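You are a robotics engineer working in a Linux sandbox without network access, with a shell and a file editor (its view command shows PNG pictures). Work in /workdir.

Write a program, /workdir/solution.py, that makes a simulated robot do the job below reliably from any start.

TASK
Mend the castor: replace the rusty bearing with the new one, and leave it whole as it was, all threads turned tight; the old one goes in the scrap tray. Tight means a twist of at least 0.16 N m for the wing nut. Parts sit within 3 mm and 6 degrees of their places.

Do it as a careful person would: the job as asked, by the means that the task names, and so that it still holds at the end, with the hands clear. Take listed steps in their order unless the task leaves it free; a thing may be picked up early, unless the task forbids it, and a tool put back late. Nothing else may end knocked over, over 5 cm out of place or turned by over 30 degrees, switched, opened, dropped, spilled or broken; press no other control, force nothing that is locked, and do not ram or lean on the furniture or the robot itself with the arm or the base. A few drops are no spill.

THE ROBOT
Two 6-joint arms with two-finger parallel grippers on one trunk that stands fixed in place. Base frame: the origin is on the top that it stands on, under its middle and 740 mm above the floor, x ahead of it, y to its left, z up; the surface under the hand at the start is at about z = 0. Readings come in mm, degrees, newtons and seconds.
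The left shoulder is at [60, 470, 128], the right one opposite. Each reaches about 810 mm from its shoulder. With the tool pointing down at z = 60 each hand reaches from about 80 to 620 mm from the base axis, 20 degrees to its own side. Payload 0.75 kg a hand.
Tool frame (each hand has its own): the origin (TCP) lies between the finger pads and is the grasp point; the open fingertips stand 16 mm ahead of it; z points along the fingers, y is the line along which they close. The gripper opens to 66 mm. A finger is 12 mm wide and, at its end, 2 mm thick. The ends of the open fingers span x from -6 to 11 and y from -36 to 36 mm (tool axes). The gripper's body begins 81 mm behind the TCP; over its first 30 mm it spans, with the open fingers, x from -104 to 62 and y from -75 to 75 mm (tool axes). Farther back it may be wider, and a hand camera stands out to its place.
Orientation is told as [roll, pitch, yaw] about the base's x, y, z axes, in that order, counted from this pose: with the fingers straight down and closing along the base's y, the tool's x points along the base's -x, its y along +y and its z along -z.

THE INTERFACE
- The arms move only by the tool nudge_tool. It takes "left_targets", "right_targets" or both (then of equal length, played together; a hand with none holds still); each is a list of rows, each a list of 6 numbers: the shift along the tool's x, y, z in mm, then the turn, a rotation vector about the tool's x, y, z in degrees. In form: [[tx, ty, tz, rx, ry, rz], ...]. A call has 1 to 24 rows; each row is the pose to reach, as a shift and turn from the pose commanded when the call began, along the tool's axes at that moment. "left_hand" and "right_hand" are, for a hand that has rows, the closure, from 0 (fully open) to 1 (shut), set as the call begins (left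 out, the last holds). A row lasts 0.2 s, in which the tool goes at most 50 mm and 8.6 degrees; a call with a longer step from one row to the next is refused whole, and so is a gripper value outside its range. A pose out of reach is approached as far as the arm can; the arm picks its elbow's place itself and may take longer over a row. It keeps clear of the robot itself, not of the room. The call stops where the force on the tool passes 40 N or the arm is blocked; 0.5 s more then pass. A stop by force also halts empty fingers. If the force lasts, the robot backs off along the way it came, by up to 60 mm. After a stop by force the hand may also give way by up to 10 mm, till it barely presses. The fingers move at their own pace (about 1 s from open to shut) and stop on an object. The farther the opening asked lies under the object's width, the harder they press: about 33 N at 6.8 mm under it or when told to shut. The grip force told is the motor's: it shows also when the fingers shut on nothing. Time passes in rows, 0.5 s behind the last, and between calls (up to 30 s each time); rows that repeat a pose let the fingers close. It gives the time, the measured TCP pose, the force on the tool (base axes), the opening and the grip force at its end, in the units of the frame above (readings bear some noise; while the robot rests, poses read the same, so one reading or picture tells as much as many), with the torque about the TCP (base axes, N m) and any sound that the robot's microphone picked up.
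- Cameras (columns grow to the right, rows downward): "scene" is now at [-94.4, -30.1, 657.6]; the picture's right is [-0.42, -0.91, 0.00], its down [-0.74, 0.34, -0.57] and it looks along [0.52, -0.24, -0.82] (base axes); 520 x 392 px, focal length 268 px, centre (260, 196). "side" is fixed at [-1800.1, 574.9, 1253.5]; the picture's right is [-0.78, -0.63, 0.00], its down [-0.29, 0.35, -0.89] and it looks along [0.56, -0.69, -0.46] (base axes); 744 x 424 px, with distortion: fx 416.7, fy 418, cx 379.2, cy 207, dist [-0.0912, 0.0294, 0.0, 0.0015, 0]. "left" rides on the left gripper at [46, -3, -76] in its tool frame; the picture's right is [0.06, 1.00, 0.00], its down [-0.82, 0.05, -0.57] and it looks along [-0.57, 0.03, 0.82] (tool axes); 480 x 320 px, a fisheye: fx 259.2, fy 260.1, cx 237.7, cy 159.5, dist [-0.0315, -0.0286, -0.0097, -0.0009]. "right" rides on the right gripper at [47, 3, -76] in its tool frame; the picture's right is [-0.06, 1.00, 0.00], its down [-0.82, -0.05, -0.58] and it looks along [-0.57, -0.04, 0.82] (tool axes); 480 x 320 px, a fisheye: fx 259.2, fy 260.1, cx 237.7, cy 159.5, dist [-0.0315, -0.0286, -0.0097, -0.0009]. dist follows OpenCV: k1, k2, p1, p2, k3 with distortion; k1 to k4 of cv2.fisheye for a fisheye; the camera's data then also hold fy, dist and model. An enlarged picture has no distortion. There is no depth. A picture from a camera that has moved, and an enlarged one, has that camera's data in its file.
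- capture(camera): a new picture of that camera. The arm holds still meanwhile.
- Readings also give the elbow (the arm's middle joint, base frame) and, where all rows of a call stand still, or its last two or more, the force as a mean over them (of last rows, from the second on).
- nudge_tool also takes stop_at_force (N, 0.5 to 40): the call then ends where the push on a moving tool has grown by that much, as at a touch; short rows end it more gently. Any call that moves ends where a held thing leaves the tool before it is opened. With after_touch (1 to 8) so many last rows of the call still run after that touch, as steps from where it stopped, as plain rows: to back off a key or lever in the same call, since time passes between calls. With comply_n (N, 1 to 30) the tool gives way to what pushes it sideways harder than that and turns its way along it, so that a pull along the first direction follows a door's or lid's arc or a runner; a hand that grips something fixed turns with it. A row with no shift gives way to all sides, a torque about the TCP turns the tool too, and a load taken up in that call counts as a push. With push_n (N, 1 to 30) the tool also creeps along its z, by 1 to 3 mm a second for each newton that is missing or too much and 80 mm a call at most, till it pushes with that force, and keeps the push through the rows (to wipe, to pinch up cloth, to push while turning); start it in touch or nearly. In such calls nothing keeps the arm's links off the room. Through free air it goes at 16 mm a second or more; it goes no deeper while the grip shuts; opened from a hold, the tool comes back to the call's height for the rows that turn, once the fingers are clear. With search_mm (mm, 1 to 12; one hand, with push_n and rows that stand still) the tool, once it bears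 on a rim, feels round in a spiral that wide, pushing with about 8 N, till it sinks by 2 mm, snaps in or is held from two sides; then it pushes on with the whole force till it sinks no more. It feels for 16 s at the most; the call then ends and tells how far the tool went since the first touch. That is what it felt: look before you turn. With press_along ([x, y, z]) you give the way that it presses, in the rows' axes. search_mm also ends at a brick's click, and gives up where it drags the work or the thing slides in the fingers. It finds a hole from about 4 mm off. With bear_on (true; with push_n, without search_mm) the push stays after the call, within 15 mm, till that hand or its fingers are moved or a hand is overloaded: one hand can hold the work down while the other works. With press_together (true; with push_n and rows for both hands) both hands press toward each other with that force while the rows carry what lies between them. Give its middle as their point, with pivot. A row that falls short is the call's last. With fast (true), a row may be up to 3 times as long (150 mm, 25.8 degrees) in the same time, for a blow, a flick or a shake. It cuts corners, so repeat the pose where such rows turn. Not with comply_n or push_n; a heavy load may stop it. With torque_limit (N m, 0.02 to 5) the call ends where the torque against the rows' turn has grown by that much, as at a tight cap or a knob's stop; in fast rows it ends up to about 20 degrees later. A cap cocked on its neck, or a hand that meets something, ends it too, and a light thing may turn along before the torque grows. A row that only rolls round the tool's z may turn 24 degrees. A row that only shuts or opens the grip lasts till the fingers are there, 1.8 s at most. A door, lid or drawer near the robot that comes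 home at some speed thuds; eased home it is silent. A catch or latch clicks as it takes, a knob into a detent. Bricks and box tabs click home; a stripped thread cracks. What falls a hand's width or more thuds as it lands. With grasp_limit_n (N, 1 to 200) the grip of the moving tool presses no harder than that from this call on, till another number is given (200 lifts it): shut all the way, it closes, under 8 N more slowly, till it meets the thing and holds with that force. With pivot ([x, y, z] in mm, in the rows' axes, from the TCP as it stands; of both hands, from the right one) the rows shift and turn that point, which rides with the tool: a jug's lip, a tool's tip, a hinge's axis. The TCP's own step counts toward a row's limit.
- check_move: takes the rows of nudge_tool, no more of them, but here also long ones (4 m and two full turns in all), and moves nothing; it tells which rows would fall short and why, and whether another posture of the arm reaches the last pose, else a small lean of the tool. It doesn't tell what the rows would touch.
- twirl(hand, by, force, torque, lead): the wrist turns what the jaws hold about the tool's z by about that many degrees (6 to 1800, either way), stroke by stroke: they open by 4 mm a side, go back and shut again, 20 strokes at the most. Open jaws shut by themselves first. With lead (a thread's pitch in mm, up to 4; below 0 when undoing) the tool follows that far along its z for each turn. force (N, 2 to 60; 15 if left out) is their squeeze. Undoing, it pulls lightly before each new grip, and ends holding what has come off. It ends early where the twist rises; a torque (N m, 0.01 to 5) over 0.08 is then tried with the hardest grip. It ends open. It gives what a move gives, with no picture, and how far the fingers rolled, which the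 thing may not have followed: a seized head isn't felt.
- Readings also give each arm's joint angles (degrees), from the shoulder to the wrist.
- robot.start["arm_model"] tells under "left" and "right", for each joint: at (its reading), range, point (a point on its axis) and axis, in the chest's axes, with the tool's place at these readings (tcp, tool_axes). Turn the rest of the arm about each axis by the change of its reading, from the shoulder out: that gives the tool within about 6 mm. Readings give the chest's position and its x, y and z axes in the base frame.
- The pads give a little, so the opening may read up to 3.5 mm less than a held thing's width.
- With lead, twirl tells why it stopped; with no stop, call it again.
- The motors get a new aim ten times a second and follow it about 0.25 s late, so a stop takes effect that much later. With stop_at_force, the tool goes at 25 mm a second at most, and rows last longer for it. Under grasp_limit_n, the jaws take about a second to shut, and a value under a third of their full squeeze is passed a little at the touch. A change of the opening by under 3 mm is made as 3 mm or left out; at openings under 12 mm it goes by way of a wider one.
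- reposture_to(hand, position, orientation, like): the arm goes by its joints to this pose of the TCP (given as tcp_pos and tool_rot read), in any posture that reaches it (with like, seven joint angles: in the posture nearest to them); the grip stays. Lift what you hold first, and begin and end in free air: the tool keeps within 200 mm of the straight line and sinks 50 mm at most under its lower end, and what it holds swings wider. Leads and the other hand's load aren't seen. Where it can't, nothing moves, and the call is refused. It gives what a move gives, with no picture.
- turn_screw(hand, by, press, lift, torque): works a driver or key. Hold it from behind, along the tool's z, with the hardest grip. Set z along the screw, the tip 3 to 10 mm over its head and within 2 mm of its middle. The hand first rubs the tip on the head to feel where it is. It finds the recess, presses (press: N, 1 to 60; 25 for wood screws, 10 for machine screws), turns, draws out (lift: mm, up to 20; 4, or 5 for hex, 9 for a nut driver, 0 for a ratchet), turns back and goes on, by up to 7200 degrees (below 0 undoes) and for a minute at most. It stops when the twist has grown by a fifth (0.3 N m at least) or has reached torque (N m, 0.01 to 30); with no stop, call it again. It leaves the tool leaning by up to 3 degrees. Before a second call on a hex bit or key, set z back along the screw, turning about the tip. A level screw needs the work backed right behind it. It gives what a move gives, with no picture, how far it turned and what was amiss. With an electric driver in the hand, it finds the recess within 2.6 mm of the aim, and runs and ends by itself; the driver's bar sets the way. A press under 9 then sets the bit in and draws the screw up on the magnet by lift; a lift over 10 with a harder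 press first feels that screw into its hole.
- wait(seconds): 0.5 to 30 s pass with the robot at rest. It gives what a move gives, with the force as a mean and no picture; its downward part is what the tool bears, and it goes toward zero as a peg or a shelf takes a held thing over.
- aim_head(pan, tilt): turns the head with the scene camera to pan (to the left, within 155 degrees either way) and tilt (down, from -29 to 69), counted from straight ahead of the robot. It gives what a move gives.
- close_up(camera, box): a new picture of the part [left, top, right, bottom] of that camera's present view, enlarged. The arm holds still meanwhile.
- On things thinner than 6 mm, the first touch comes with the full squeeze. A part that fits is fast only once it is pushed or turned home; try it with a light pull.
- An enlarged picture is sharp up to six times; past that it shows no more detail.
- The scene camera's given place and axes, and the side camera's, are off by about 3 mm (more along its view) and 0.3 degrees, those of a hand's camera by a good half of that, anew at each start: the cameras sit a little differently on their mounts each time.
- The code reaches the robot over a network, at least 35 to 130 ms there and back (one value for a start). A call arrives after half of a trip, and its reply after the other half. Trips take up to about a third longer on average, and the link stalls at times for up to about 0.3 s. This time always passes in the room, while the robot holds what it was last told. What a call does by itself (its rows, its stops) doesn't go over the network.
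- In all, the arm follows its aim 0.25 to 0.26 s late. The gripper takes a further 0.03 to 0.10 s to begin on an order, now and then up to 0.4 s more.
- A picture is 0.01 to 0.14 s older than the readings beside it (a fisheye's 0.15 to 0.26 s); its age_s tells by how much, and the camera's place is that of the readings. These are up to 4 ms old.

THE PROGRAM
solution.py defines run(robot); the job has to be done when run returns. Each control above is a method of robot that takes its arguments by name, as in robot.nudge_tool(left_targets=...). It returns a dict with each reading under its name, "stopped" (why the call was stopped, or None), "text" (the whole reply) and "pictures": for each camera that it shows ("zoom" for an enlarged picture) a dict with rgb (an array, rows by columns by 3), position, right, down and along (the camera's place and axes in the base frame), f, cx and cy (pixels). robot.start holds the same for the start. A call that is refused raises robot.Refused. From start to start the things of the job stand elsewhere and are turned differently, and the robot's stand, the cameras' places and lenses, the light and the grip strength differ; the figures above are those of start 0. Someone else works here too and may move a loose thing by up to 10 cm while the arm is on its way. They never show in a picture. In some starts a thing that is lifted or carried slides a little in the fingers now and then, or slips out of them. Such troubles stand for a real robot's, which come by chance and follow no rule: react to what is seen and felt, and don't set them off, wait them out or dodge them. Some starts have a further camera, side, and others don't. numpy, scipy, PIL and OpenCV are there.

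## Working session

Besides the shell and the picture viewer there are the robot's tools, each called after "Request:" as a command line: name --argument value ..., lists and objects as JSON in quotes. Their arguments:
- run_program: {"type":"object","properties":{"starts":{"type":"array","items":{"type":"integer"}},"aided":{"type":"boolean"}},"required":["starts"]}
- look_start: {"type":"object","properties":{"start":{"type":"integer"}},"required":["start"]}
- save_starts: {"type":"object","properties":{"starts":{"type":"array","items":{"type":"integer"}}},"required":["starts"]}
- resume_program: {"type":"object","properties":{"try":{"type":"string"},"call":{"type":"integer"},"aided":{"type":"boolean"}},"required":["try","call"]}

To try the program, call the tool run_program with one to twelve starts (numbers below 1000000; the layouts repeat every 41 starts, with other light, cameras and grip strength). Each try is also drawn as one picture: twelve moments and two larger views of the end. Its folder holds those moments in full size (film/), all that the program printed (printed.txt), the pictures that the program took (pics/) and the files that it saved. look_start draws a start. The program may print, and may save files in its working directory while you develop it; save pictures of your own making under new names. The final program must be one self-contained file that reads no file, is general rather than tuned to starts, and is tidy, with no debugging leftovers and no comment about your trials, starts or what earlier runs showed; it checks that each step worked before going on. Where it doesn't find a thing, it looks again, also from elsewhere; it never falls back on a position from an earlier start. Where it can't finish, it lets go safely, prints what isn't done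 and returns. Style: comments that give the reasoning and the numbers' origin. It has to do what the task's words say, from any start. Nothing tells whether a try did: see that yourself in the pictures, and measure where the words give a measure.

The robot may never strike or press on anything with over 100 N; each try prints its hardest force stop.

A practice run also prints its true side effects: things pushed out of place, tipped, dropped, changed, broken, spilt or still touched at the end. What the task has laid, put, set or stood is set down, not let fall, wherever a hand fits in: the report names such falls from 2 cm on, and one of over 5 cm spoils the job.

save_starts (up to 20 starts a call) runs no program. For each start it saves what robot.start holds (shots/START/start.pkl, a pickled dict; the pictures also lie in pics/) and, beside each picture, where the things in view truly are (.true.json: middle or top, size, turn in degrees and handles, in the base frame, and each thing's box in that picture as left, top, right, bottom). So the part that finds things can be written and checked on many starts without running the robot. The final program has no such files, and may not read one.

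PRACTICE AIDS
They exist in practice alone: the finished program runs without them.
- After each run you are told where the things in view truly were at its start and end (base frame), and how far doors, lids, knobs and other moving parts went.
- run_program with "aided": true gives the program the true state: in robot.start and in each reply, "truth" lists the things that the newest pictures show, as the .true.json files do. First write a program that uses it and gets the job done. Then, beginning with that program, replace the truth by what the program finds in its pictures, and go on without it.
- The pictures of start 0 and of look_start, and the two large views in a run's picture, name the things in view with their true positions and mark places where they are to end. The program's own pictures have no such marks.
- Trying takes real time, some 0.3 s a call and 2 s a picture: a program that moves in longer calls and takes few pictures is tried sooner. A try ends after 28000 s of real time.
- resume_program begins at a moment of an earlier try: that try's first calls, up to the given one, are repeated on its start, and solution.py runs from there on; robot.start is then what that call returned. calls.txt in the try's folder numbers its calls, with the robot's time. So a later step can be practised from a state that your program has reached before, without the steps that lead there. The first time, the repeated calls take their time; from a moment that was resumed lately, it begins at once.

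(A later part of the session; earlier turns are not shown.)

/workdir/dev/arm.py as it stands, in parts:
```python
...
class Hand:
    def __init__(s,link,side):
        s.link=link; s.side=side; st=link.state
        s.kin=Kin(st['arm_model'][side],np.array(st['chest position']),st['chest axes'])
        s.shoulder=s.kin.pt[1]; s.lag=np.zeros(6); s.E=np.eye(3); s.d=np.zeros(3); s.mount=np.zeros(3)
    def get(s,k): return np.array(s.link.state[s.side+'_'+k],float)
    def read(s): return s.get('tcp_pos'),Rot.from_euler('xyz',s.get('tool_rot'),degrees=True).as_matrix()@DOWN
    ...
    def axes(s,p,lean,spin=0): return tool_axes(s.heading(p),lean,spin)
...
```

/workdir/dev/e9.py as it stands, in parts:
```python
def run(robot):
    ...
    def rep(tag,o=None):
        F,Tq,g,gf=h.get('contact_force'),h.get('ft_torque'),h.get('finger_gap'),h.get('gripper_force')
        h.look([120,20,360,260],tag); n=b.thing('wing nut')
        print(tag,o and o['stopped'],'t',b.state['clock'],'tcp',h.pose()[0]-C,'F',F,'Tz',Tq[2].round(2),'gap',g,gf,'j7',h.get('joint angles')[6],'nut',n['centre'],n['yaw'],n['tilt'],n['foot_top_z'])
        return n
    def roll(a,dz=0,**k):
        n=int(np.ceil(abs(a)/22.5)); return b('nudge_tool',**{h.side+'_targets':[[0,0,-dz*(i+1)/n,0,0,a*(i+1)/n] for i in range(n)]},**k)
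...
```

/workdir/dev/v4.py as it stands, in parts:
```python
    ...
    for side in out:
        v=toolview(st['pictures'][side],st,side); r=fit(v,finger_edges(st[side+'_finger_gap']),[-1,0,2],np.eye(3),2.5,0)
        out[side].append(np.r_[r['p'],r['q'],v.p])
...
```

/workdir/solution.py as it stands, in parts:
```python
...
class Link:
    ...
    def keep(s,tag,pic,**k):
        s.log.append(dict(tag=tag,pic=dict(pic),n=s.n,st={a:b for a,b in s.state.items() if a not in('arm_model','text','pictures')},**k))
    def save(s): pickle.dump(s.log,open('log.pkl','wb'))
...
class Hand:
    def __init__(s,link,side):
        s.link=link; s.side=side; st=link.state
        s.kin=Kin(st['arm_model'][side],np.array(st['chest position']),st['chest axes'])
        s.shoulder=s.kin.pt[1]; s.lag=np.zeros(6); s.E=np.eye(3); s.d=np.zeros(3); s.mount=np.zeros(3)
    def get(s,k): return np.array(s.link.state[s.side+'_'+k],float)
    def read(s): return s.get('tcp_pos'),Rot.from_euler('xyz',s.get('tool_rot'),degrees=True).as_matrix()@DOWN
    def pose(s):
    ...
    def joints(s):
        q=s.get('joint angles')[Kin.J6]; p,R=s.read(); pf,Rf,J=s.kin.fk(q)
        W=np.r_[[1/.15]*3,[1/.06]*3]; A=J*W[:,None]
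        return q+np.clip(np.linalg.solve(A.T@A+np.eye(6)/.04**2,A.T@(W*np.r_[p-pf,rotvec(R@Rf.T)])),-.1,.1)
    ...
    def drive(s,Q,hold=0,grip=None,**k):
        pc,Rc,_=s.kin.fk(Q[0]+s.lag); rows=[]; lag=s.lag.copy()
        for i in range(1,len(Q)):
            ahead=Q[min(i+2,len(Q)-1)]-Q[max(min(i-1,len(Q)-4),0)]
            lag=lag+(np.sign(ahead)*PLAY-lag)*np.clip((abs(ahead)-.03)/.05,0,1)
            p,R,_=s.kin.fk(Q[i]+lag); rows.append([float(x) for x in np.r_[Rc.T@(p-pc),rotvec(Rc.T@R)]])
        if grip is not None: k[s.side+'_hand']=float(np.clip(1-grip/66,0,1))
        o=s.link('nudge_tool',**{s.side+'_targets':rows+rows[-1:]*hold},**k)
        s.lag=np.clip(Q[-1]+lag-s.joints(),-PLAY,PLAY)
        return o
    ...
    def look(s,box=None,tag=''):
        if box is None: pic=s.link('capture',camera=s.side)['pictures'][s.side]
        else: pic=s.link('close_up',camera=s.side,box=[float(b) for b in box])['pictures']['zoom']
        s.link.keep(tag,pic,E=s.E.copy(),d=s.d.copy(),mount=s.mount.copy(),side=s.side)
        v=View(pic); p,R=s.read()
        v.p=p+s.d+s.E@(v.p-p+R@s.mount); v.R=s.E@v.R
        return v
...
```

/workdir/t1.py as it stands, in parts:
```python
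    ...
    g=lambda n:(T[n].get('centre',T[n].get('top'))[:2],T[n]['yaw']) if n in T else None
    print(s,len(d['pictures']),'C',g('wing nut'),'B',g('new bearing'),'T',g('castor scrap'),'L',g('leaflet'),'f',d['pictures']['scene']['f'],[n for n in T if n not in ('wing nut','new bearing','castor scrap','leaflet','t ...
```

View /tmp/a.png

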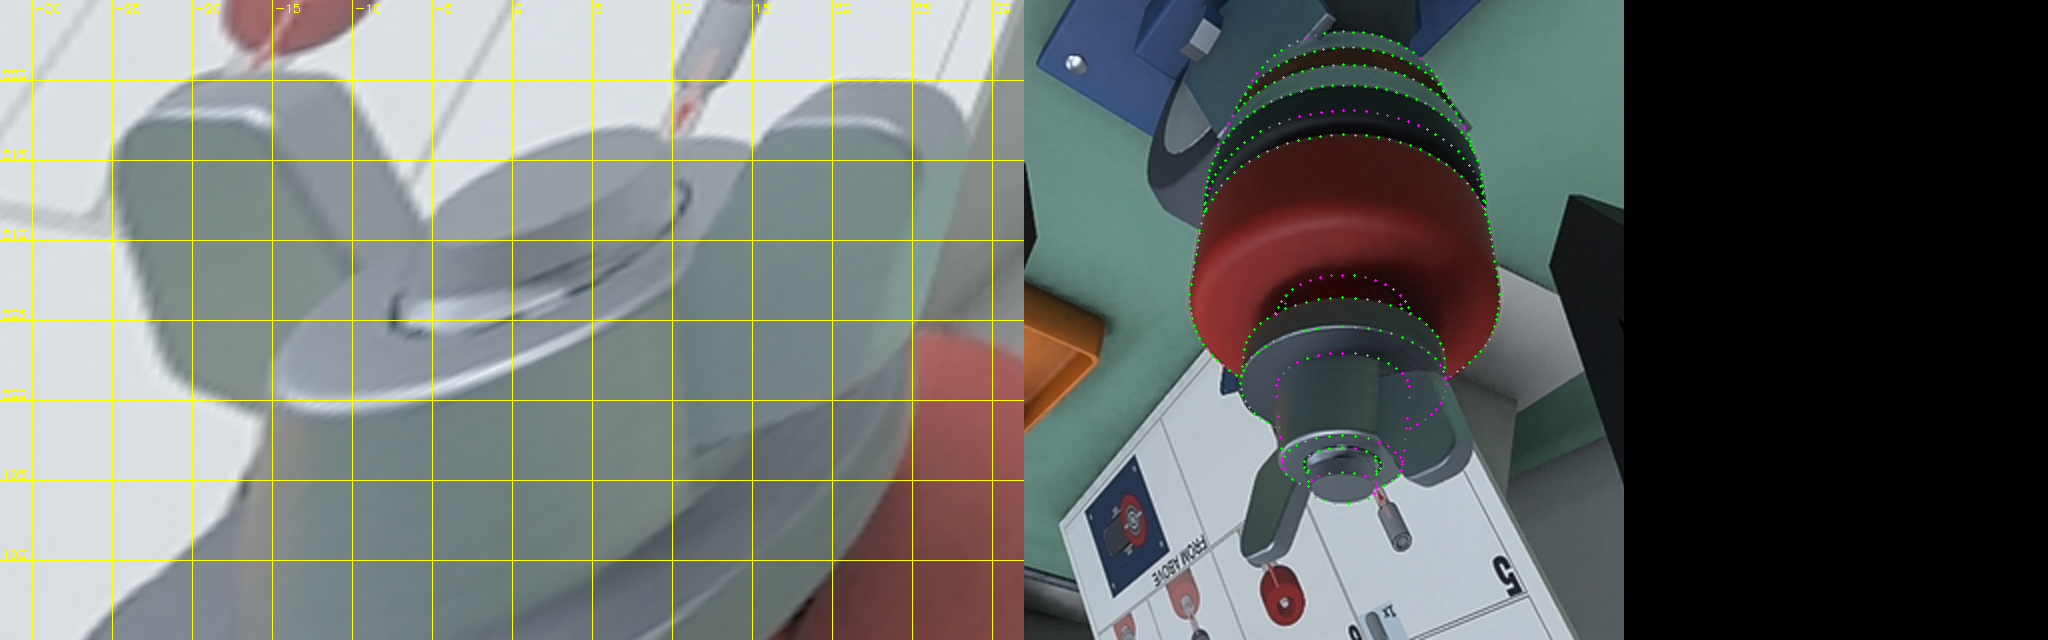

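```bash
mkdir -p /workdir/src && cd /workdir/src && cat > a_core.py <<'E'
import cv2
import numpy as np
from scipy import ndimage
from scipy.spatial.transform import Rotation

UP = np.array([0.0, 0.0, 1.0])
FLAT = np.array([1.0, 1.0, 0.0])
LEVEL = np.eye(3)
DOWN = np.diag([-1.0, 1.0, -1.0])  # the tool's axes at roll = pitch = yaw = 0
norm = np.linalg.norm


def unit(v):
    return np.asarray(v, float) / np.maximum(norm(v, axis=-1, keepdims=True), 1e-12)


def rot(x=0.0, y=0.0, z=0.0):
    """The matrix of a rotation vector in degrees."""
    return Rotation.from_rotvec([x, y, z], degrees=True).as_matrix()


def rotvec(R):
    return Rotation.from_matrix(R).as_rotvec(degrees=True)


def bearing_of(v):
    """The compass angle of a vector about the vertical, in degrees."""
    return np.degrees(np.arctan2(v[1], v[0]))


def toward(angle):
    return rot(z=angle)[:, 0]


def wrap(angle, period=360.0):
    return (angle + period / 2) % period - period / 2


def tilt_of(axis):
    return np.degrees(np.arccos(np.clip(axis[2], -1, 1)))


def righting(axis):
    """The shortest rotation that makes a unit vector vertical."""
    return rot(*unit(np.cross(axis, UP)) * tilt_of(axis))


def tool_axes(heading, lean, spin=0.0):
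    """Fingers down, their tips leaning toward `heading`; with no spin they close square to it."""
    return rot(z=heading) @ rot(y=-lean) @ DOWN @ rot(z=spin)


# ---------------------------------------------------------------------------------------------
# Pictures, and shapes fitted to their edges
# ---------------------------------------------------------------------------------------------

class View:
    """A picture with its camera, pinhole or fisheye."""

    def __init__(self, picture):
        self.rgb = np.asarray(picture["rgb"])
        self.size = np.array(self.rgb.shape[1::-1])
        self.p = np.array(picture["position"], float)
        u, _, vt = np.linalg.svd(np.array([picture[k] for k in ("right", "down", "along")]).T)
        self.R = u @ vt
        self.f = np.array([picture["f"], picture.get("fy", picture["f"])], float)
        self.c = np.array([picture["cx"], picture["cy"]]) - 0.5  # array indices are pixel centres
        self.dist = picture["dist"] if picture.get("model") == "fisheye" else None
        self.blockers = []  # functions that tell which points are hidden from this camera
        self.gradients = {}

    def stretch(self, angle):
        return 1 + sum(k * angle ** (2 * i + 2) for i, k in enumerate(self.dist))

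    def project(self, points):
        q = (np.asarray(points, float) - self.p) @ self.R
        if self.dist is None:
            return q[..., :2] / np.maximum(q[..., 2:], 1e-3) * self.f + self.c
        # The fisheye's polynomial holds to 1.2 rad, which lies beyond the picture's corners.
        angle = np.minimum(np.arctan2(norm(q[..., :2], axis=-1, keepdims=True), q[..., 2:]), 1.2)
        return unit(q[..., :2]) * angle * self.stretch(angle) * self.f + self.c

    def ray(self, pixels):
        m = (np.asarray(pixels, float) - self.c) / self.f
        radius = norm(m, axis=-1, keepdims=True)
        angle = np.arctan(radius)
        if self.dist is not None:
            for _ in range(12):
                angle = np.minimum(radius / self.stretch(angle), 1.2)
        return np.concatenate([unit(m) * np.sin(angle), np.cos(angle)], -1) @ self.R.T

    def on_plane(self, pixels, z):
        ray = self.ray(pixels)
        return self.p + ray * (z - self.p[2]) / np.minimum(ray[..., 2:], -1e-3)

    def shows(self, points, margin=3):
        pixels = self.project(points)
        seen = ((pixels > margin) & (pixels < self.size - 1 - margin)).all(-1)
        for hides in self.blockers:
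            seen &= ~hides(points)
        return seen

    def edge_strength(self, pixels, normals, offsets, blur):
        """For each edge point, how much of an edge along it there is at each offset across it."""
        if blur not in self.gradients:
            # The root evens out the contrast between dark and bright parts.
            image = np.sqrt(self.rgb.astype(np.float32) / 255 + 0.02)
            image = cv2.GaussianBlur(image, (0, 0), blur)
            self.gradients[blur] = [cv2.Sobel(image, -1, dx, 1 - dx, ksize=1) * blur / 2
                                    for dx in (1, 0)]
        nx, ny = normals[:, None, :1], normals[:, None, 1:]
        across = pixels[:, None] + normals[:, None] * np.asarray(offsets)[:, None]
        along = np.concatenate([ny, -nx], -1) * 1.5 * blur
        gx, gy = (sum(sample(g, across + k * along) for k in (-1, 0, 1)) / 3
                  for g in self.gradients[blur])
        return np.maximum(norm(gx * nx + gy * ny, axis=2) - 1.5 * norm(gx * ny - gy * nx, axis=2), 0)


def sample(image, pixels):
    pixels = np.asarray(pixels, np.float32)
    return cv2.remap(image, pixels[..., 0], pixels[..., 1], cv2.INTER_LINEAR)


class Turned:
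    """A solid of revolution about z; its outline runs anticlockwise in (radius, height)."""
    CELL = 0.2  # mm, of the raster that tells inside from outside
    STEP = 1.6  # mm between edge points

    def __init__(self, outline, weight=1.0):
        self.outline, self.weight = np.array(outline, float), weight
        self.floor = self.outline[:, 1].min() - 1
        corners = (self.outline - [0, self.floor]) / self.CELL
        corners[corners[:, 0] == 0, 0] = -10
        raster = np.zeros(corners.max(0)[::-1].astype(int) + 5, np.uint8)
        cv2.fillPoly(raster, [np.round(corners * 16).astype(np.int32)], 1, shift=4)
        # Shrunk by a cell, so that a solid doesn't hide its own visible edges.
        self.raster = cv2.erode(raster, np.ones((3, 3), np.uint8)).astype(bool)

    def section(self, radius, height):
        rows, columns = self.raster.shape
        return self.raster[np.clip(np.round((height - self.floor) / self.CELL), 0, rows - 1).astype(int),
                           np.minimum(np.round(radius / self.CELL), columns - 1).astype(int)]

    def holds(self, points):
        return self.section(np.hypot(points[..., 0], points[..., 1]), points[..., 2])

    def edges(self, eye):
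        """Points, tangents and weights of the contours and sharp rims that face the eye."""
        sides = np.roll(self.outline, -1, 0) - self.outline
        normals = unit(sides[:, ::-1] * [1, -1])
        eye_radius, eye_angle = max(np.hypot(*eye[:2]), 1e-6), np.arctan2(eye[1], eye[0])
        for i, (r, z) in enumerate(self.outline):
            if r > 0:
                t = np.linspace(0, 2 * np.pi, int(2 * np.pi * r / self.STEP), endpoint=False)
                before, after = (n[0] * (eye_radius * np.cos(t) - r) + n[1] * (eye[2] - z) > 0
                                 for n in (normals[i - 1], normals[i]))
                contour = (before != after) & (sides[i - 1] @ normals[i] > 0)
                keep = contour | (before & after & (normals[i - 1] @ normals[i] < 0.8))
                t = t[keep] + eye_angle
                # A rim between two visible faces is fainter and less sure than a contour.
                yield (np.c_[r * np.cos(t), r * np.sin(t), np.full(len(t), z)],
                       np.c_[-np.sin(t), np.cos(t), 0 * t], np.where(contour[keep], 1, 0.5))
            count = int(norm(sides[i]) / self.STEP + 0.5)
            if normals[i, 0] > 1e-3 and count:
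                cosine = (r - normals[i, 1] * (eye[2] - z) / normals[i, 0]) / eye_radius
                line = self.outline[i] + np.outer((np.arange(count) + 0.5) / count, sides[i])
                for sign in (1, -1) if abs(cosine) < 1 else ():
                    plane = np.array([toward(np.degrees(eye_angle + sign * np.arccos(cosine))), UP])
                    yield line @ plane, np.tile(unit(sides[i]) @ plane, (count, 1)), np.ones(count)


class Wings(Turned):
    """Two flat wings along x with that outline and thickness."""

    def __init__(self, outline, thickness):
        super().__init__(outline)
        self.half = thickness / 2

    def holds(self, points):
        return self.section(abs(points[..., 0]), points[..., 2]) & (abs(points[..., 1]) < self.half - 0.2)

    def edges(self, eye):
        for start, side in zip(self.outline, np.diff(self.outline, axis=0)):
            count = int(norm(side) / self.STEP + 1)
            line = start + np.outer((np.arange(count) + 0.5) / count, side)
            for plane in (np.array([[1.0, 0, 0], UP]), np.array([[-1.0, 0, 0], UP])):
                for y in (-self.half, self.half):
                    yield (line @ plane + [0, y, 0], np.tile(unit(side) @ plane, (count, 1)),
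                           np.full(count, 0.7))


class Shape:
    """Solids on one axis, each with the height at which it stands."""
    STRIDES = np.r_[np.arange(0.5, 10, 0.5), np.arange(10, 120, 1.2)]  # mm along a line of sight

    def __init__(self, solids):
        self.solids = solids

    def hides(self, points, eye):
        sight = points[:, None] + unit(eye - points)[:, None] * self.STRIDES[:, None]
        return np.any([solid.holds(sight - z * UP).any(1) for solid, z in self.solids], 0)

    def edges(self, eye):
        pieces = [(points + z * UP, tangents, weights * solid.weight) for solid, z in self.solids
                  for points, tangents, weights in solid.edges(eye - z * UP)]
        points, tangents, weights = map(np.concatenate, zip(*pieces))
        seen = ~self.hides(points, eye)
        return points[seen], tangents[seen], weights[seen]


class Fit:
    """The pose (p, R) at which a shape's edges lie best on a picture's, near a first guess.

    `play` (mm) and `turn` (degrees, about `pivot`) tell how unsure that guess is along the
    base's axes. `quality` is the share of the visible edges that the picture bears out.
    """

    def __init__(self, view, shape, p, R, play, turn, pivot=(0, 0, 0)):
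        self.view, self.shape, self.pivot = view, shape, np.array(pivot, float)
        self.p, self.R, self.moved, self.quality = np.array(p, float), R, np.zeros(6), 0.0
        self.prior = np.r_[np.broadcast_to(play, 3), np.broadcast_to(turn, 3)] + 1e-4
        spread, random = np.diag(self.prior), np.random.default_rng(0)
        for blur in (2.0, 1.4):
            if not self.linearise():
                return
            self.search(spread, blur, random)
            # What is left to find afterwards: half the first guess's spread, or some 3 pixels.
            known = np.diag(4 / self.prior ** 2) + self.J.T @ self.J / len(self.J) / 9
            spread = np.linalg.cholesky(np.linalg.inv(known))
        for reach in (4.0, 3.0, 2.5, 2.5):
            if not self.linearise():
                return
            self.refine(reach)

    def linearise(self):
        """Project the edges; J tells how far each moves across itself per mm and degree."""
        view = self.view
        points, tangents, weights = self.shape.edges(self.R.T @ (view.p - self.p))
        points, tangents = points @ self.R.T + self.p, tangents @ self.R.T
        seen = view.shows(points)
        points, tangents, self.weights = points[seen], tangents[seen], weights[seen]
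        self.pixels = view.project(points)
        self.normals = unit(view.project(points + 0.05 * tangents) - self.pixels)[:, ::-1] * [-1, 1]
        shift = np.stack([((view.project(points + 0.05 * axis) - self.pixels) * self.normals).sum(1)
                          for axis in np.eye(3)], 1) / 0.05
        self.J = np.c_[shift, np.radians(np.cross(points - self.p - self.R @ self.pivot, shift))]
        return len(points) >= 20

    def step(self, change):
        pivot = self.p + self.R @ self.pivot
        self.R = rot(*change[3:]) @ self.R
        self.p = pivot + change[:3] - self.R @ self.pivot
        self.moved += change

    def search(self, spread, blur, random):
        """Try random poses in ever smaller clouds round the best ones."""
        reach = int(np.clip(3 * norm(self.J @ spread, axis=1).max() + 4, 6, 90))
        strength = self.view.edge_strength(self.pixels, self.normals,
                                           np.arange(-reach, reach + 0.1, 0.5), blur)
        strength /= strength + 0.015  # about the picture's grain: any clear edge counts alike
        strength -= 0.7 * ndimage.uniform_filter1d(strength, 41, axis=1, mode="nearest")  # clutter
        strength *= self.weights[:, None] / self.weights.sum()
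        best = np.zeros((1, 6))
        for scale, count in ((1, 5000), (0.4, 2500), (0.2, 1500), (0.08, 1000)):
            cloud = random.normal(size=(count, 6)) @ spread.T * scale
            tried = np.vstack([best, best[random.integers(len(best), size=count)] + cloud])
            cells = np.clip(np.round((tried @ self.J.T + reach) * 2), 0, 4 * reach).astype(int)
            score = strength[np.arange(len(strength)), cells].sum(1)
            score -= 0.004 * (((self.moved + tried) / self.prior) ** 2).sum(1)
            best = tried[np.argsort(-score)[:max(3, int(60 * scale))]]
        self.step(best[0])

    def refine(self, reach):
        """Pull each point to the nearest clear edge within `reach` pixels, by robust least squares."""
        offsets = np.arange(-reach - 0.5, reach + 0.6, 0.5)
        strength = self.view.edge_strength(self.pixels, self.normals, offsets, 1.0)
        middle = strength[:, 1:-1]
        appeal = middle / (middle + 0.02) * np.exp(-0.85 * (offsets[1:-1] / reach) ** 2)
        appeal *= (middle >= strength[:, :-2]) & (middle > strength[:, 2:])
        peak = appeal.argmax(1) + 1
        a, b, c = (strength[np.arange(len(peak)), peak + k] for k in (-1, 0, 1))
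        clear = np.clip(b / 0.012 - 0.25, 0, 1) * (appeal.max(1) > 0)
        miss = np.where(clear > 0, offsets[peak] + 0.25 * (a - c) / np.minimum(a - 2 * b + c, -1e-9), 0)
        change = np.zeros(6)
        for _ in range(5):
            # Neighbouring points err alike, so all together count as 60 at most.
            w = self.weights * clear * min(1, 60 / len(miss)) / (1 + ((miss - self.J @ change) / 0.9) ** 2) ** 2
            change = np.linalg.solve(self.J.T @ (self.J * w[:, None]) + np.diag(self.prior ** -2),
                                     self.J.T @ (w * miss) - self.moved / self.prior ** 2)
        self.step(change)
        self.borne_out = (clear > 0.3) & (abs(miss - self.J @ change) < 1.5)
        self.quality = self.weights @ self.borne_out / self.weights.sum()


E
cat > /workdir/dev/dv.py <<'E'
import pickle,time,sys,glob
def load_src(*names):
    g={}
    src=''.join(open(f).read() for f in sorted(glob.glob('/workdir/src/*.py')) if not names or f.split('/')[-1][0] in names)
    exec(compile(src,'src','exec'),g); return g
import numpy as np,cv2
np.set_printoptions(precision=2,suppress=True,linewidth=170)
def draw(v,res,k=2,tag='',gamma=1):
    im=cv2.resize(((v.rgb/255)**gamma*255).astype(np.uint8),None,fx=k,fy=k,interpolation=cv2.INTER_CUBIC)
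    for r in res if isinstance(res,list) else [res]:
        if r is not None and hasattr(r,'borne_out'):
            for (x,y),g in zip(r.pixels,r.borne_out): cv2.circle(im,(int((x+.5)*k),int((y+.5)*k)),1,(0,255,0) if g else (255,0,255),-1)
    cv2.putText(im,tag,(3,14),0,.5,(255,255,0),1)
    return im
def sheet(ims,n,f='/tmp/a.png'):
    w=max(i.shape[1] for i in ims);h=max(i.shape[0] for i in ims)
    M=np.zeros((h*((len(ims)+n-1)//n),w*n,3),np.uint8)
    for k,i in enumerate(ims): M[h*(k//n):h*(k//n)+i.shape[0],w*(k%n):w*(k%n)+i.shape[1]]=i
    cv2.imwrite(f,M[...,::-1])
E
cd /workdir/dev; cat > v6.py <<'E'
from dv import *
globals().update(load_src('a'))
def ring(ri,ro,h): return Turned([(ri,0),(ro,0),(ro,h),(ri,h)])
def rounded(r,z,rad,up):
    a=np.linspace(0,np.pi/2,4); pts=[(r-rad+rad*np.sin(t),z-up*rad+up*rad*np.cos(t)) for t in a]
    return pts[::-up]
S=Shape([(ring(0,24,9),119),(ring(7,26,9),128),(ring(7,28,8),137),(Turned([(7,0),(29,0),(29,6),(28.7,7.2),(27.5,8),(14,12),(7,12)]),145),
 (Turned([(12.5,0)]+rounded(29,0,3.5,-1)+rounded(29,22,3.5,1)+[(16,22),(12.5,20)]),157),(ring(7,11,30),157),(ring(7,18,6),187),(Turned([(6.3,0),(11.7,0),(9.8,14.5),(6.3,14.5)]),193.5),(ring(0,5.5,84),128),
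 (Wings([(11,3),(20.5,7.3),(22,9),(25.3,21.3),(23.3,24),(17,24),(10,14.5)],4.6),193.5)])
L=pickle.load(open('../runs/013_start1/log.pkl','rb')); C=np.array([350,70,0.])
v=View(L[0]['pic']); t=time.time()
r=Fit(v,S,[352,84,0],rot(z=90),4,[3,3,3],pivot=[0,0,168]);print(time.time()-t,r.quality,r.p,rotvec(r.R))
r=Fit(v,S,r.p,r.R,2,[2,2,3],pivot=[0,0,168]);print(r.quality,r.p,rotvec(r.R))
sheet([draw(v,r,2)[300:,250:750]],1)
E
python v6.py
```

```text
0.38293027877807617 0.8085916258836322 [355.16  87.6    0.33] [ 2.88 -2.05 90.03]
0.8128950695322374 [355.02  87.82   0.23] [ 3.01 -2.07 90.  ]
```

View /tmp/a.png

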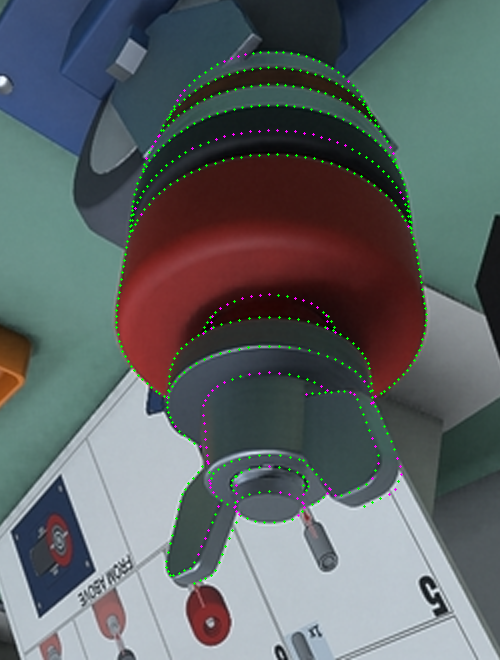

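```bash
cd /workdir/src && cat > b_parts.py <<'E'
class Fingers:
    """The two fingers at some opening, in the tool frame, as the hand's camera shows them."""
    weight = 1.0

    def __init__(self, gap):
        self.half = gap / 2

    def holds(self, points):
        back, out = TIP[2] + 0.5 - points[..., 2], abs(points[..., 1]) - self.half
        return ((back > 0) & (back < 70) & (abs(points[..., 0] - TIP[0]) < 5.5 + 0.38 * back)
                & (out > 0.1 * back - 0.7) & (out < 2 + 0.42 * back))

    def edges(self, _eye):
        lines = (([-1.2, -0.2], [9.9, 0, 0]), ([-1.2, -0.2], [-11.3, 3.1, -30]), ([8.7, 1.3], [3.4, 8.5, -18]))
        along = np.linspace(0.08, 0.92, 12)[:, None]
        points = np.vstack([[x, self.half + y, TIP[2]] + along * way for (x, y), way in lines])
        tangents = unit(np.repeat([way for _, way in lines], len(along), 0))
        mirror = [1, -1, 1]
        return np.vstack([points, points * mirror]), np.vstack([tangents, tangents * mirror]), np.ones(2 * len(points))


TIP = np.array([3.7, 0.0, 15.0])  # the middle between the fingertips, in the tool frame


def ring(inner, outer, height, weight=1.0):
    return Turned([(inner, 0), (outer, 0), (outer, height), (inner, height)], weight)


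class Part:
    """A loose part. Heights count from its foot; `seat` is that foot's height on the castor."""

    def __init__(self, name, solids, seat, width, height, hold, colour):
        self.name, self.solids, self.seat, self.colour = name, solids, seat, colour
        self.width, self.height, self.hold = width, height, hold
        self.shape = Shape([(solid, 0) for solid in solids])


STEM_TOP = 212.0
CROWN = [(ring(0, 24, 9), 119), (Turned([(0, 0), (5.5, 0), (5.5, 84), (0, 84)]), 128)]
OLD = Part("rusty bearing", [ring(7, 26, 9)], 128, 52, 9, 2.5, "brown")
NEW = Part("new bearing", [ring(7, 26, 9)], 128, 52, 9, 2.5, "gold")
RACE = Part("top race", [ring(7, 28, 8)], 137, 56, 8, 2.0, "steel")
COVER = Part("dust cover", [Turned([(7, 0), (29, 0), (29, 6), (28.7, 7.2), (27.5, 8), (14, 12), (7, 12)])],
             145, 58, 12, 2.0, "black")
SLEEVE = Part("steel sleeve", [ring(7, 11, 30)], 157, 22, 30, 14.0, "steel")
BUMPER = Part("red bumper", [Turned([(12.5, 0), (25.5, 0), (27.3, 0.5), (28.5, 1.8), (29, 3.5), (29, 18.5), (28.5, 20.2),
                                     (27.3, 21.5), (25.5, 22), (16, 22), (12.5, 20)])], 157, 58, 22, 8.0, "red")
WASHER = Part("thick washer", [ring(7, 18, 6)], 187, 36, 6, 1.0, "steel")
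NUT = Part("wing nut", [Turned([(6.3, 0), (11.7, 0), (9.8, 14.5), (6.3, 14.5)]),
                        Wings([(11, 3), (20.5, 7.3), (22, 9), (25.3, 21.3), (23.3, 24), (17, 24), (10, 14.5)], 4.6)],
           193.5, 22, 24, 4.0, "steel")


E
cat > c_arm.py <<'E'
class Link:
    """Calls the robot and remembers the newest value of every reading."""

    def __init__(self, robot):
        self.robot, self.state = robot, dict(robot.start)

    def __call__(self, control, **arguments):
        reply = getattr(self.robot, control)(**arguments)
        self.state.update(reply)
        return reply

    def picture(self, camera, box=None):
        if box is None:
            return View(self("capture", camera=camera)["pictures"][camera])
        return View(self("close_up", camera=camera, box=[float(b) for b in box])["pictures"]["zoom"])


class Chain:
    """An arm's kinematics, from the model that the robot gives of itself."""
    JOINTS = [0, 1, 3, 4, 5, 6]  # the third of the seven readings belongs to no joint

    def __init__(self, model, chest, chest_axes):
        frame = np.array(chest_axes, float).T
        self.rest = np.array(model["at"], float)[self.JOINTS]
        self.range = np.array(model["range"], float)[self.JOINTS]
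        self.points = np.array(model["point"], float)[self.JOINTS] @ frame.T + chest
        self.axes = unit(np.array(model["axis"], float)[self.JOINTS] @ frame.T)
        self.p = frame @ model["tcp"] + chest
        u, _, vt = np.linalg.svd(frame @ np.array(model["tool_axes"]).T)
        self.R = u @ vt
        self.shoulder, elbow, wrist = self.points[[1, 2, 4]]
        self.upper, self.fore, self.hand = norm(elbow - self.shoulder), norm(wrist - elbow), norm(self.p - wrist)

    def forward(self, q):
        """The TCP's place and axes, and their change per degree of each joint."""
        R, t, points, axes = LEVEL, np.zeros(3), [], []
        turns = Rotation.from_rotvec(self.axes * (q - self.rest)[:, None], degrees=True).as_matrix()
        for turn, point, axis in zip(turns, self.points, self.axes):
            points.append(R @ point + t)
            axes.append(R @ axis)
            R, t = R @ turn, t + R @ (point - turn @ point)
        p, axes = R @ self.p + t, np.array(axes)
        return p, R @ self.R, np.vstack([np.radians(np.cross(axes, p - np.array(points))).T, axes.T])

    def inverse(self, p, R, q=None):
        if q is None:
            q = self.rest.copy()
            q[0] += self.axes[0, 2] * wrap(bearing_of(p - self.hand * R[:, 2] - self.shoulder))
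            q[5] += rotvec(R @ self.forward(q)[1].T) @ self.forward(q)[2][3:, 5]
        for _ in range(30):
            at, axes, J = self.forward(q)
            step = np.linalg.solve(J.T @ J + 1e-4 * np.eye(6), J.T @ np.r_[p - at, rotvec(R @ axes.T)])
            q = q + step * min(1, 15 / max(abs(step).max(), 1e-9))
            if abs(step).max() < 0.01:
                break
        return q

    def slack(self, p, R):
        """How much farther the wrist could be from the shoulder, in mm."""
        return self.upper + self.fore - norm(p - self.hand * R[:, 2] - self.shoulder)


class Arm:
    """Moves one arm. Its poses are true ones: the readings, corrected by what its camera saw."""
    # How far friction keeps each joint behind its aim, in degrees: measured on slow reversals.
    PLAY = np.array([0.25, 0.58, 0.30, 0.2, 0.08, 0.2])
    OPEN = 66.0
    NEAR = (120, 10, 360, 250)  # the part of the hand's picture that holds the fingers and the work

    def __init__(self, link, side):
        self.link, self.side, state = link, side, link.state
        self.chain = Chain(state["arm_model"][side], np.array(state["chest position"]), state["chest axes"])
        self.lag = np.zeros(6)
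        self.shift, self.skew = np.zeros(3), LEVEL  # from the pose as read to the true one
        self.mount = None

    def reading(self, name):
        return np.array(self.link.state[f"{self.side}_{name}"], float)

    def read_pose(self):
        turn = Rotation.from_euler("xyz", self.reading("tool_rot"), degrees=True)
        return self.reading("tcp_pos"), turn.as_matrix() @ DOWN

    def pose(self):
        p, R = self.read_pose()
        return p + self.shift, self.skew @ R

    def gap(self):
        return float(self.reading("finger_gap"))

    def joints(self):
        """The joint angles, which are read to 0.1 degree, refined by the finer reading of the pose."""
        q = self.reading("joint angles")[Chain.JOINTS]
        (p, R), (at, axes, J) = self.read_pose(), self.chain.forward(q)
        sure = 1 / np.repeat([0.15, 0.06], 3)
        A = J * sure[:, None]
        step = np.linalg.solve(A.T @ A + np.eye(6) / 0.04 ** 2, A.T @ (sure * np.r_[p - at, rotvec(R @ axes.T)]))
        return q + np.clip(step, -0.1, 0.1)

    def joints_for(self, p, R, near=None):
        return self.chain.inverse(p - self.shift, self.skew.T @ R, near)

    def heading(self, p):
        return bearing_of(p - self.chain.shoulder)

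    def drive(self, path, rest=0, gap=None, wait=0, **options):
        """Play a list of joint angles, one a row, each led by the play of its joints."""
        path = [self.joints()] + list(path)
        p0, R0, _ = self.chain.forward(path[0] + self.lag)
        rows = [[0.0] * 6] * wait
        for i in range(1, len(path)):
            trend = path[min(i + 2, len(path) - 1)] - path[max(min(i - 1, len(path) - 4), 0)]
            self.lag = self.lag + (np.sign(trend) * self.PLAY - self.lag) * np.clip((abs(trend) - 0.03) / 0.05, 0, 1)
            p, R, _ = self.chain.forward(path[i] + self.lag)
            rows.append(np.r_[R0.T @ (p - p0), rotvec(R0.T @ R)].tolist())
        reply = self.nudge(rows + rows[-1:] * rest, gap, **options)
        self.lag = np.clip(path[-1] + self.lag - self.joints(), -self.PLAY, self.PLAY)
        return reply

    def nudge(self, rows, gap=None, **options):
        if gap is not None:
            options[f"{self.side}_hand"] = float(np.clip(1 - gap / self.OPEN, 0, 1))
        return self.link("nudge_tool", **{f"{self.side}_targets": rows}, **options)

    def grip(self, gap, **options):
        return self.nudge([[0.0] * 6], gap, **options)

    @staticmethod
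    def easing(distance, angle, speed):
        """Row by row, the share of a move that starts and ends softly (250 mm/s^2, 32 degrees/s)."""
        seconds = max(1.5 * distance / speed, 1.5 * angle / 32, np.sqrt(6 * distance / 250))
        count = max(int(np.ceil(seconds / 0.2)), 1)
        t = np.arange(1, count + 1) / count
        return t * t * (3 - 2 * t)

    def play(self, path, rest=0, **options):
        """Like drive, in as many calls as it takes."""
        for start in range(0, len(path), 20):
            reply = self.drive(path[start:start + 20], rest * (start + 20 >= len(path)), **options)
            if reply["stopped"]:
                break
        return reply

    def swing(self, goal, **options):
        """Go to these joint angles, each joint at a steady share of its way."""
        q = self.joints()
        poses = [self.chain.forward(q + (goal - q) * t) for t in np.linspace(0, 1, 7)]
        distance = 6 * max(norm(a[0] - b[0]) for a, b in zip(poses, poses[1:]))
        angle = 6 * max(norm(rotvec(a[1].T @ b[1])) for a, b in zip(poses, poses[1:]))
        return self.play([q + (goal - q) * t for t in self.easing(distance, angle, 190)], **options)

    def line(self, p, R=None, speed=80, **options):
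        """Go in a straight line."""
        (p0, R0), path = self.pose(), [self.joints()]
        at, axes, _ = self.chain.forward(path[0])
        turn = rotvec((R0 if R is None else R) @ R0.T)
        for t in self.easing(norm(p - p0), norm(turn), speed):
            path.append(self.chain.inverse(at + (p - p0) * t, rot(*turn * t) @ axes, path[-1]))
        return self.play(path[1:], **options)

    def trim(self, p, R, **options):
        """Make up a small miss, if possible without the shoulder's joints, which move in jerks."""
        q, (p0, R0) = self.joints(), self.pose()
        J, miss = self.chain.forward(q)[2], np.r_[p - p0, rotvec(R @ R0.T)]
        sure = 1 / np.array([0.3, 0.3, 0.5, 0.8, 0.8, 0.8])  # mm and degrees that matter alike
        choices = []
        for free, price in (([2, 3, 4, 5], 0), ([0, 2, 3, 4, 5], 1), ([1, 2, 3, 4, 5], 5), (range(6), 6)):
            A, step = J[:, free] * sure[:, None], np.zeros(6)
            step[list(free)] = np.linalg.solve(A.T @ A + np.eye(len(free)), A.T @ (sure * miss))
            choices.append((norm(sure * (J @ step - miss)) ** 2 + price, step))
        step = min(choices, key=lambda choice: choice[0])[1]
        return self.drive([q + step * t for t in (0.3, 0.7, 1)], **options)

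    def reach(self, p, R, within=1.0, tries=4, **options):
        """Go to a pose and make up for what the soft joints fall short."""
        for _ in range(tries):
            p0, R0 = self.pose()
            angle = norm(rotvec(R @ R0.T))
            if norm(p - p0) < within and angle < 2:
                break
            move = self.trim if norm(p - p0) < 10 and angle < 3 else self.line
            if move(p, R, **options)["stopped"]:
                return False
        return True

    def look(self, box=NEAR):
        """A picture from the hand, with the camera's true place and the fingers marked as in the way."""
        view = self.link.picture(self.side, box)
        p, R = self.read_pose()
        view.p = p + self.shift + self.skew @ (view.p - p + R @ self.mount)
        view.R = self.skew @ view.R
        view.blockers.append(blocker(Shape([(Fingers(self.gap()), 0)]), *self.pose(), view))
        return view

    def calibrate(self):
        """Find how the camera really sits on the hand, from where it sees the fingertips."""
        view, (p, R) = self.link.picture(self.side, self.NEAR), self.read_pose()
        fit = Fit(view, Fingers(self.gap()), p, R, 2.5, 0)
        if fit.quality > 0.8:
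            self.mount = R.T @ (p - fit.p)
        return fit.quality > 0.8

    def correct(self, fit, place):
        """What was fitted is known to stand upright at `place`: blame the difference on the readings."""
        p, back = self.pose()[0], righting(fit.R[:, 2])
        self.shift = self.shift + place + back @ (p - fit.p) - p
        self.skew = back @ self.skew


def blocker(shape, p, R, view):
    """A test for points that this shape hides from the view."""
    return lambda points: shape.hides((points - p) @ R, R.T @ (view.p - p))


E
cd /workdir/dev; cat > hooks.py <<'E'

import pickle,time,traceback
np.set_printoptions(precision=1,suppress=True,linewidth=170)
LOG=[]; TRUTH={}; NCALL=[0]
_call=Link.__call__
def _c(s,control,**k):
    o=_call(s,control,**k); NCALL[0]+=1
    for t in o.get('truth',[]): TRUTH[t['name']]=t
    if o.get('stopped'): print('   [%d] stopped:'%NCALL[0],o['stopped'][:110])
    return o
Link.__call__=_c
_pic=Link.picture
def _p(s,camera,box=None):
    v=_pic(s,camera,box); v.n=NCALL[0]; v.fits=[]; v.camera=camera
    v.rec=dict(n=v.n,camera=camera,rgb=v.rgb,f=v.f,c=v.c,dist=v.dist,p0=v.p.copy(),R0=v.R.copy(),fits=[],tag='',truth={k:dict(t) for k,t in TRUTH.items()},st={a:b for a,b in s.state.items() if a not in('arm_model','text','pictures','truth')})
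    LOG.append(v.rec); return v
Link.picture=_p
_fit=Fit.__init__
def _f(s,view,shape,p,R,play,turn,pivot=(0,0,0)):
    _fit(s,view,shape,p,R,play,turn,pivot)
    if hasattr(view,'rec'):
        view.rec.update(p=view.p.copy(),R=view.R.copy())
        view.rec['fits'].append(dict(p=s.p,R=s.R,p0=np.array(p,float),R0=R,quality=s.quality,moved=s.moved,pixels=getattr(s,'pixels',None),borne_out=getattr(s,'borne_out',None),by=sys._getframe(1).f_code.co_name))
Fit.__init__=_f
import sys
def tag(t): LOG[-1]['tag']=t
def tr(part):
    t=TRUTH.get(part.name); return t and (t['centre'],t['yaw'],t['tilt'],t['foot_top_z'][0])
def save():
    for r in LOG:
        if isinstance(r['rgb'],np.ndarray) and r['rgb'].ndim==3: r['rgb']=cv2.imencode('.png',r['rgb'])[1]
    pickle.dump(LOG,open('log.pkl','wb'))
E
cat > e11.py <<'E'
def run(robot):
    try: go(robot)
    except Exception: traceback.print_exc(file=sys.stdout)
    save()
def go(robot):
    link=Link(robot)
    for t in robot.start['truth']: TRUTH[t['name']]=t
    C=np.r_[TRUTH['wing nut']['centre'][:2],0]; a=Arm(link,'left' if C[1]>0 else 'right'); hd=a.heading(C); u=toward(hd)
    print('cal',a.calibrate(),a.mount)
    stack=[OLD,RACE,COVER,SLEEVE,BUMPER,WASHER]
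    def shape(extra=[]): return Shape(CROWN+[(s,p.seat) for p in stack for s in p.solids]+extra)
    def sight(t,play=2.5,turn=1.,view=None):
        v=view or a.look(); tag(t)
        f=Fit(v,shape(),C,LEVEL,play,[turn,turn,0],[0,0,160]); a.correct(f,C)
        print('  sight',t,'q %.2f'%f.quality,f.moved[:5],'shift',a.shift,rotvec(a.skew),'tip',a.pose()[0]+a.pose()[1]@TIP-C); return v
    def rep(t,o=None):
        print(' ',t,'t %.0f'%link.state['clock'],'tip',a.pose()[0]+a.pose()[1]@TIP-C,'F',a.reading('contact_force'),'Tz',a.reading('ft_torque')[2],'gap',a.gap(),a.reading('gripper_force'),'j7',a.joints()[5].round(0))
    R=tool_axes(hd,15)
    a.swing(a.joints_for(C+[0,0,290]-120*u,R)); a.swing(a.joints_for(C+[0,0,235]-60*u,R),rest=2)
    v=a.look(); rgb=v.rgb.astype(float); m=(rgb[...,0]>1.8*rgb[...,1])&(rgb[...,0]>1.7*rgb[...,2])&(rgb[...,2]>.7*rgb[...,1])
    lab,n=ndimage.label(m); k=np.argmax(np.bincount(lab.ravel())[1:])+1; c=ndimage.center_of_mass(lab==k)[::-1]
    B=C+[0,0,168.]; p=v.p+v.ray(c)*norm(B-v.p)-[0,0,168]
    f=Fit(v,shape(),p,LEVEL,4,[3,3,0],[0,0,168]); f=Fit(v,shape(),f.p,f.R,2,[2,2,0],[0,0,168]); a.correct(f,C); print('first',f.quality,a.shift,rotvec(a.skew))
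    def nut(t,z,yaw):
        v=a.look(); tag(t)
        v.blockers.append(blocker(NUT.shape,C+z*UP,rot(z=yaw),v)); f=Fit(v,shape(),C,LEVEL,2,[1,1,0],[0,0,160]); v.blockers.pop()
        back=righting(f.R[:,2]); g=Fit(v,NUT.shape,f.p+f.R[:,2]*z,back.T@rot(z=yaw),[.4,.4,1.5],[0,0,8]); a.correct(f,C)
        z,yaw=(g.p-f.p)@f.R[:,2],bearing_of((back@g.R)[:,0]); print('  nut',t,'q %.2f %.2f z %.1f yaw %.0f'%(f.quality,g.quality,z,yaw),tr(NUT),f.moved[:5]); return z,yaw
    lean=0
    while a.chain.slack(C+[0,0,240],tool_axes(hd,lean))<8: lean+=1
    print('lean',lean)
    def spin_of(yaw): return wrap(hd-yaw,180)
    def roll(angle,dz=0,**k):
        n=int(np.ceil(abs(angle)/22.5)); w=k.pop('wait',0)
        return a.nudge([[0.]*6]*w+[[0,0,-dz*(i+1)/n,0,0,angle*(i+1)/n] for i in range(n)],**k)
    z,yaw=193.5,90
    a.reach(C+[0,0,250],tool_axes(hd,max(lean,8),spin_of(yaw)),3,2,rest=1); z,yaw=nut('above',z,yaw)
    for k in range(16):
        s=spin_of(yaw); 
        if k and s<45: s+=180
        s0=-rotvec(tool_axes(hd,lean).T@a.pose()[1])[2]*-1
        if abs(s-s0)>3: roll(s-s0)
        a.reach(C+(z+NUT.hold+15)*UP,tool_axes(hd,lean,s),1.5,3,rest=1)
        if k==0: z,yaw=nut('at',z,yaw); a.reach(C+(z+NUT.hold+15)*UP,tool_axes(hd,lean,s),1.2,3)
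        last=z>203.3
        end=0 if last else -90
        a.grip(0,grasp_limit_n=20); roll(end-s,(s-end)/360*1.75*(not last)); rep('rolled')
        if last: break
        a.grip(66); roll(90-end); yaw+=s-end-(35 if k==0 else 0); z,yaw=nut('n%d'%k,z+.8,yaw)
    p,R=a.pose(); a.line(p+[0,0,20],speed=30); rep('lifted'); print(NCALL)
    a.look(); tag('nut lifted'); print(tr(NUT))
    pickle.dump((a.shift,a.skew,a.mount,a.lag),open('arm.pkl','wb'))
E
cat > mk.sh <<'E'
#!/bin/sh
cd /workdir; cat src/*.py dev/hooks.py dev/$1 > solution.py
E
sh mk.sh e11.py
cat > show.py <<'E'
from dv import *
import re,types
def load(run):
    L=pickle.load(open(glob.glob(f'/workdir/runs/{run}*/log.pkl')[0],'rb'))
    for r in L: r['rgb']=cv2.imdecode(r['rgb'],1)
    return L
if __name__=='__main__':
    L=load(sys.argv[1]); pat=sys.argv[2]; n=int(sys.argv[3]) if len(sys.argv)>3 else 3; k=float(sys.argv[4]) if len(sys.argv)>4 else 1; fits=len(sys.argv)<6
    ims=[]
    for i,r in enumerate(L):
        if re.search(pat,f"{i}#{r['tag']}#{r['camera']}#{r['n']}"):
            F=[types.SimpleNamespace(**f) for f in r['fits'] if f['borne_out'] is not None] if fits else []
            ims.append(draw(types.SimpleNamespace(rgb=r['rgb']),F[-2:],k,f"{i} {r['tag']} c{r['n']} "+' '.join('%.2f'%f.quality for f in F),.75))
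    sheet(ims,n)
E
```

```text
(no output)
```

Request:
run_program --starts '[1]' --aided true

```text
start 1: the program ran to its end; ended at 163 s after 101 calls; force stops 0; side effects: castor nut is still touched; picture: runs/016_start1/film.png
truly, at the start (base frame, mm): new bearing middle [126.0, -77.0, 5.0], turned 18.0 degrees; top race middle [350.0, 70.0, 141.0], turned -90.0 degrees; dust cover middle [350.0, 70.0, 151.0], turned -90.0 degrees; steel sleeve middle [350.0, 70.0, 172.0], turned -90.0 degrees; red bumper middle [350.0, 70.0, 168.0], turned -90.0 degrees; thick washer middle [350.0, 70.0, 190.0], turned -90.0 degrees; wing nut middle [350.0, 70.0, 206.0], turned -90.0 degrees; rusty bearing middle [350.0, 70.0, 133.0], turned -90.0 degrees; castor scrap top [330.0, -230.0, 4.0], turned -90.0 degrees; letter o tile middle [320.0, 515.0, 29.0], turned -90.0 degrees; rupee tile middle [235.0, 515.0, 29.0], turned -90.0 degrees; figure nine tile middle [320.0, 585.0, 29.0], turned -90.0 degrees; letter y tile middle [235.0, 585.0, 29.0], turned -90.0 degrees; figure one tile middle [405.0, 585.0, 29.0], turned -90.0 degrees; tile stand middle [320.0, 585.0, 8.0], turned -90.0 degrees; letter i tile middle [320.0, 655.0, 29.0], turned -90.0 degrees
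truly, at the end (base frame, mm): new bearing middle [126.0, -77.0, 5.0], turned 18.0 degrees; top race middle [350.0, 70.0, 141.0], turned -90.0 degrees; dust cover middle [350.0, 70.0, 151.0], turned -90.0 degrees; steel sleeve middle [350.0, 70.0, 172.0], turned -90.0 degrees; red bumper middle [350.0, 70.0, 168.0], turned -90.0 degrees; thick washer middle [350.0, 70.0, 190.0], turned -90.0 degrees; wing nut middle [350.0, 70.0, 216.0], turned 127.0 degrees; rusty bearing middle [350.0, 70.0, 133.0], turned -90.0 degrees; castor scrap top [330.0, -230.0, 4.0], turned -90.0 degrees; green pump head middle [277.0, -660.0, 14.0], turned -90.0 degrees; scrap tray middle [330.0, -230.0, 14.0], turned -90.0 degrees; leaflet middle [551.0, -216.0, 133.0], turned -82.0 degrees; pump spring middle [410.0, -705.0, 34.0], turned -90.0 degrees; screw collar middle [290.0, -745.0, 14.0], turned -90.0 degrees; draining block middle [410.0, -735.0, 20.0], turned -90.0 degrees; pump plunger middle [410.0, -760.0, 41.0], turned -90.0 degrees
[350.0, 70.0, 206.0], -90.0, 0, 194.0) [-1.4 -0.8  0.8  0.1  0.1]
  nut at q 0.87 0.69 z 193.3 yaw 91 ([350.0, 70.0, 206.0], -90.0, 0, 194.0) [-0.7  0.3  1.3  0.3 -0.1]
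  rolled t 24 tip [ -0.7   1.1 197.3] F [-8.1  9.7  0.4] Tz -0.15 gap 22.3 18.6 j7 89.0
  nut n0 q 0.82 0.71 z 194.2 yaw 174 ([350.0, 70.0, 206.0], -5.0, 0, 194.0) [-0.6  0.3  0.4  0.3 -0.4]
  rolled t 36 tip [ -1.6   0.1 198.7] F [-0.8  3.2  2.7] Tz -0.18 gap 22.3 19.6 j7 88.0
  nut n1 q 0.84 0.75 z 195.2 yaw 38 ([350.0, 70.0, 207.0], -142.0, 0, 195.0) [-0.3 -0.6 -0.2 -0.4  0.3]
  rolled t 49 tip [ -0.7   1.  201.2] F [0.  2.8 1. ] Tz -0.17 gap 22.3 19.1 j7 89.0
  nut n2 q 0.86 0.78 z 196.1 yaw -145 ([350.0, 70.0, 208.0], 35.0, 0, 196.0) [-0.7 -0.2  0.1 -0.1  0.2]
  rolled t 60 tip [  0.7   1.9 200.5] F [1.3 2.8 0.3] Tz -0.15 gap 22.3 19.4 j7 88.0
  nut n3 q 0.84 0.78 z 197.1 yaw 38 ([350.0, 70.0, 209.0], -141.0, 0, 197.0) [0.7 0.3 0.  0.  0. ]
  rolled t 72 tip [ -2.1   0.  200.8] F [ 2.1 -1.5  5.2] Tz -0.18 gap 22.3 19.0 j7 89.0
  nut n4 q 0.88 0.68 z 198.0 yaw -145 ([350.0, 70.0, 210.0], 36.0, 0, 198.0) [ 0.1 -0.5 -0.3 -0.1 -0. ]
  rolled t 83 tip [ -1.4   1.  202.3] F [-5.3 11.  -0.3] Tz -0.16 gap 22.3 19.2 j7 88.0
  nut n5 q 0.86 0.77 z 199.0 yaw 37 ([350.0, 70.0, 211.0], -143.0, 0, 199.0) [ 0.2 -0.1 -0.  -0.1 -0.4]
  rolled t 96 tip [ -0.7   1.3 203.6] F [-7.  11.4  0. ] Tz -0.16 gap 22.3 19.0 j7 88.0
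  nut n6 q 0.90 0.73 z 199.7 yaw -145 ([350.0, 70.0, 212.0], 35.0, 0, 200.0) [ 0.3  0.1  0.1  0.  -0. ]
  rolled t 109 tip [ -1.3   1.3 202.3] F [-0.5  2.4  0.3] Tz -0.14 gap 22.3 20.1 j7 88.0
  nut n7 q 0.83 0.73 z 200.6 yaw 36 ([350.0, 70.0, 212.0], -144.0, 0, 200.0) [-1.   0.7  0.1  0.2  0.1]
  rolled t 123 tip [ -0.7  -0.1 207.1] F [-8.8 14.9 -6.3] Tz -0.13 gap 22.3 19.1 j7 88.0
  nut n8 q 0.89 0.71 z 201.6 yaw -145 ([350.0, 70.0, 213.0], 36.0, 0, 201.0) [ 0.4 -0.5 -0.1 -0.1  0.1]
  rolled t 136 tip [ -1.3   0.4 205.8] F [-6.3 11.  -1.2] Tz -0.14 gap 22.3 19.7 j7 88.0
  nut n9 q 0.89 0.74 z 202.5 yaw 36 ([350.0, 70.0, 214.0], -143.0, 0, 202.0) [-0.2 -0.5 -0.7 -0.   0.2]
  rolled t 149 tip [ -0.6   1.4 206.4] F [-1.1  4.6 -1.1] Tz -0.16 gap 22.3 19.1 j7 88.0
  nut n10 q 0.87 0.76 z 203.3 yaw -144 ([350.0, 70.0, 215.0], 37.0, 0, 203.0) [-0.2  0.6  0.8  0.  -0. ]
  rolled t 161 tip [  0.4   2.8 207. ] F [-6.  11.  -2.4] Tz -0.19 gap 22.0 18.3 j7 -1.0
  lifted t 163 tip [  0.5   1.9 208.1] F [-12.6  18.5 -14.3] Tz 0.02 gap 22.0 18.0 j7 -1.0
[100]
([350.0, 70.0, 216.0], 127.0, 0, 204.0)
```

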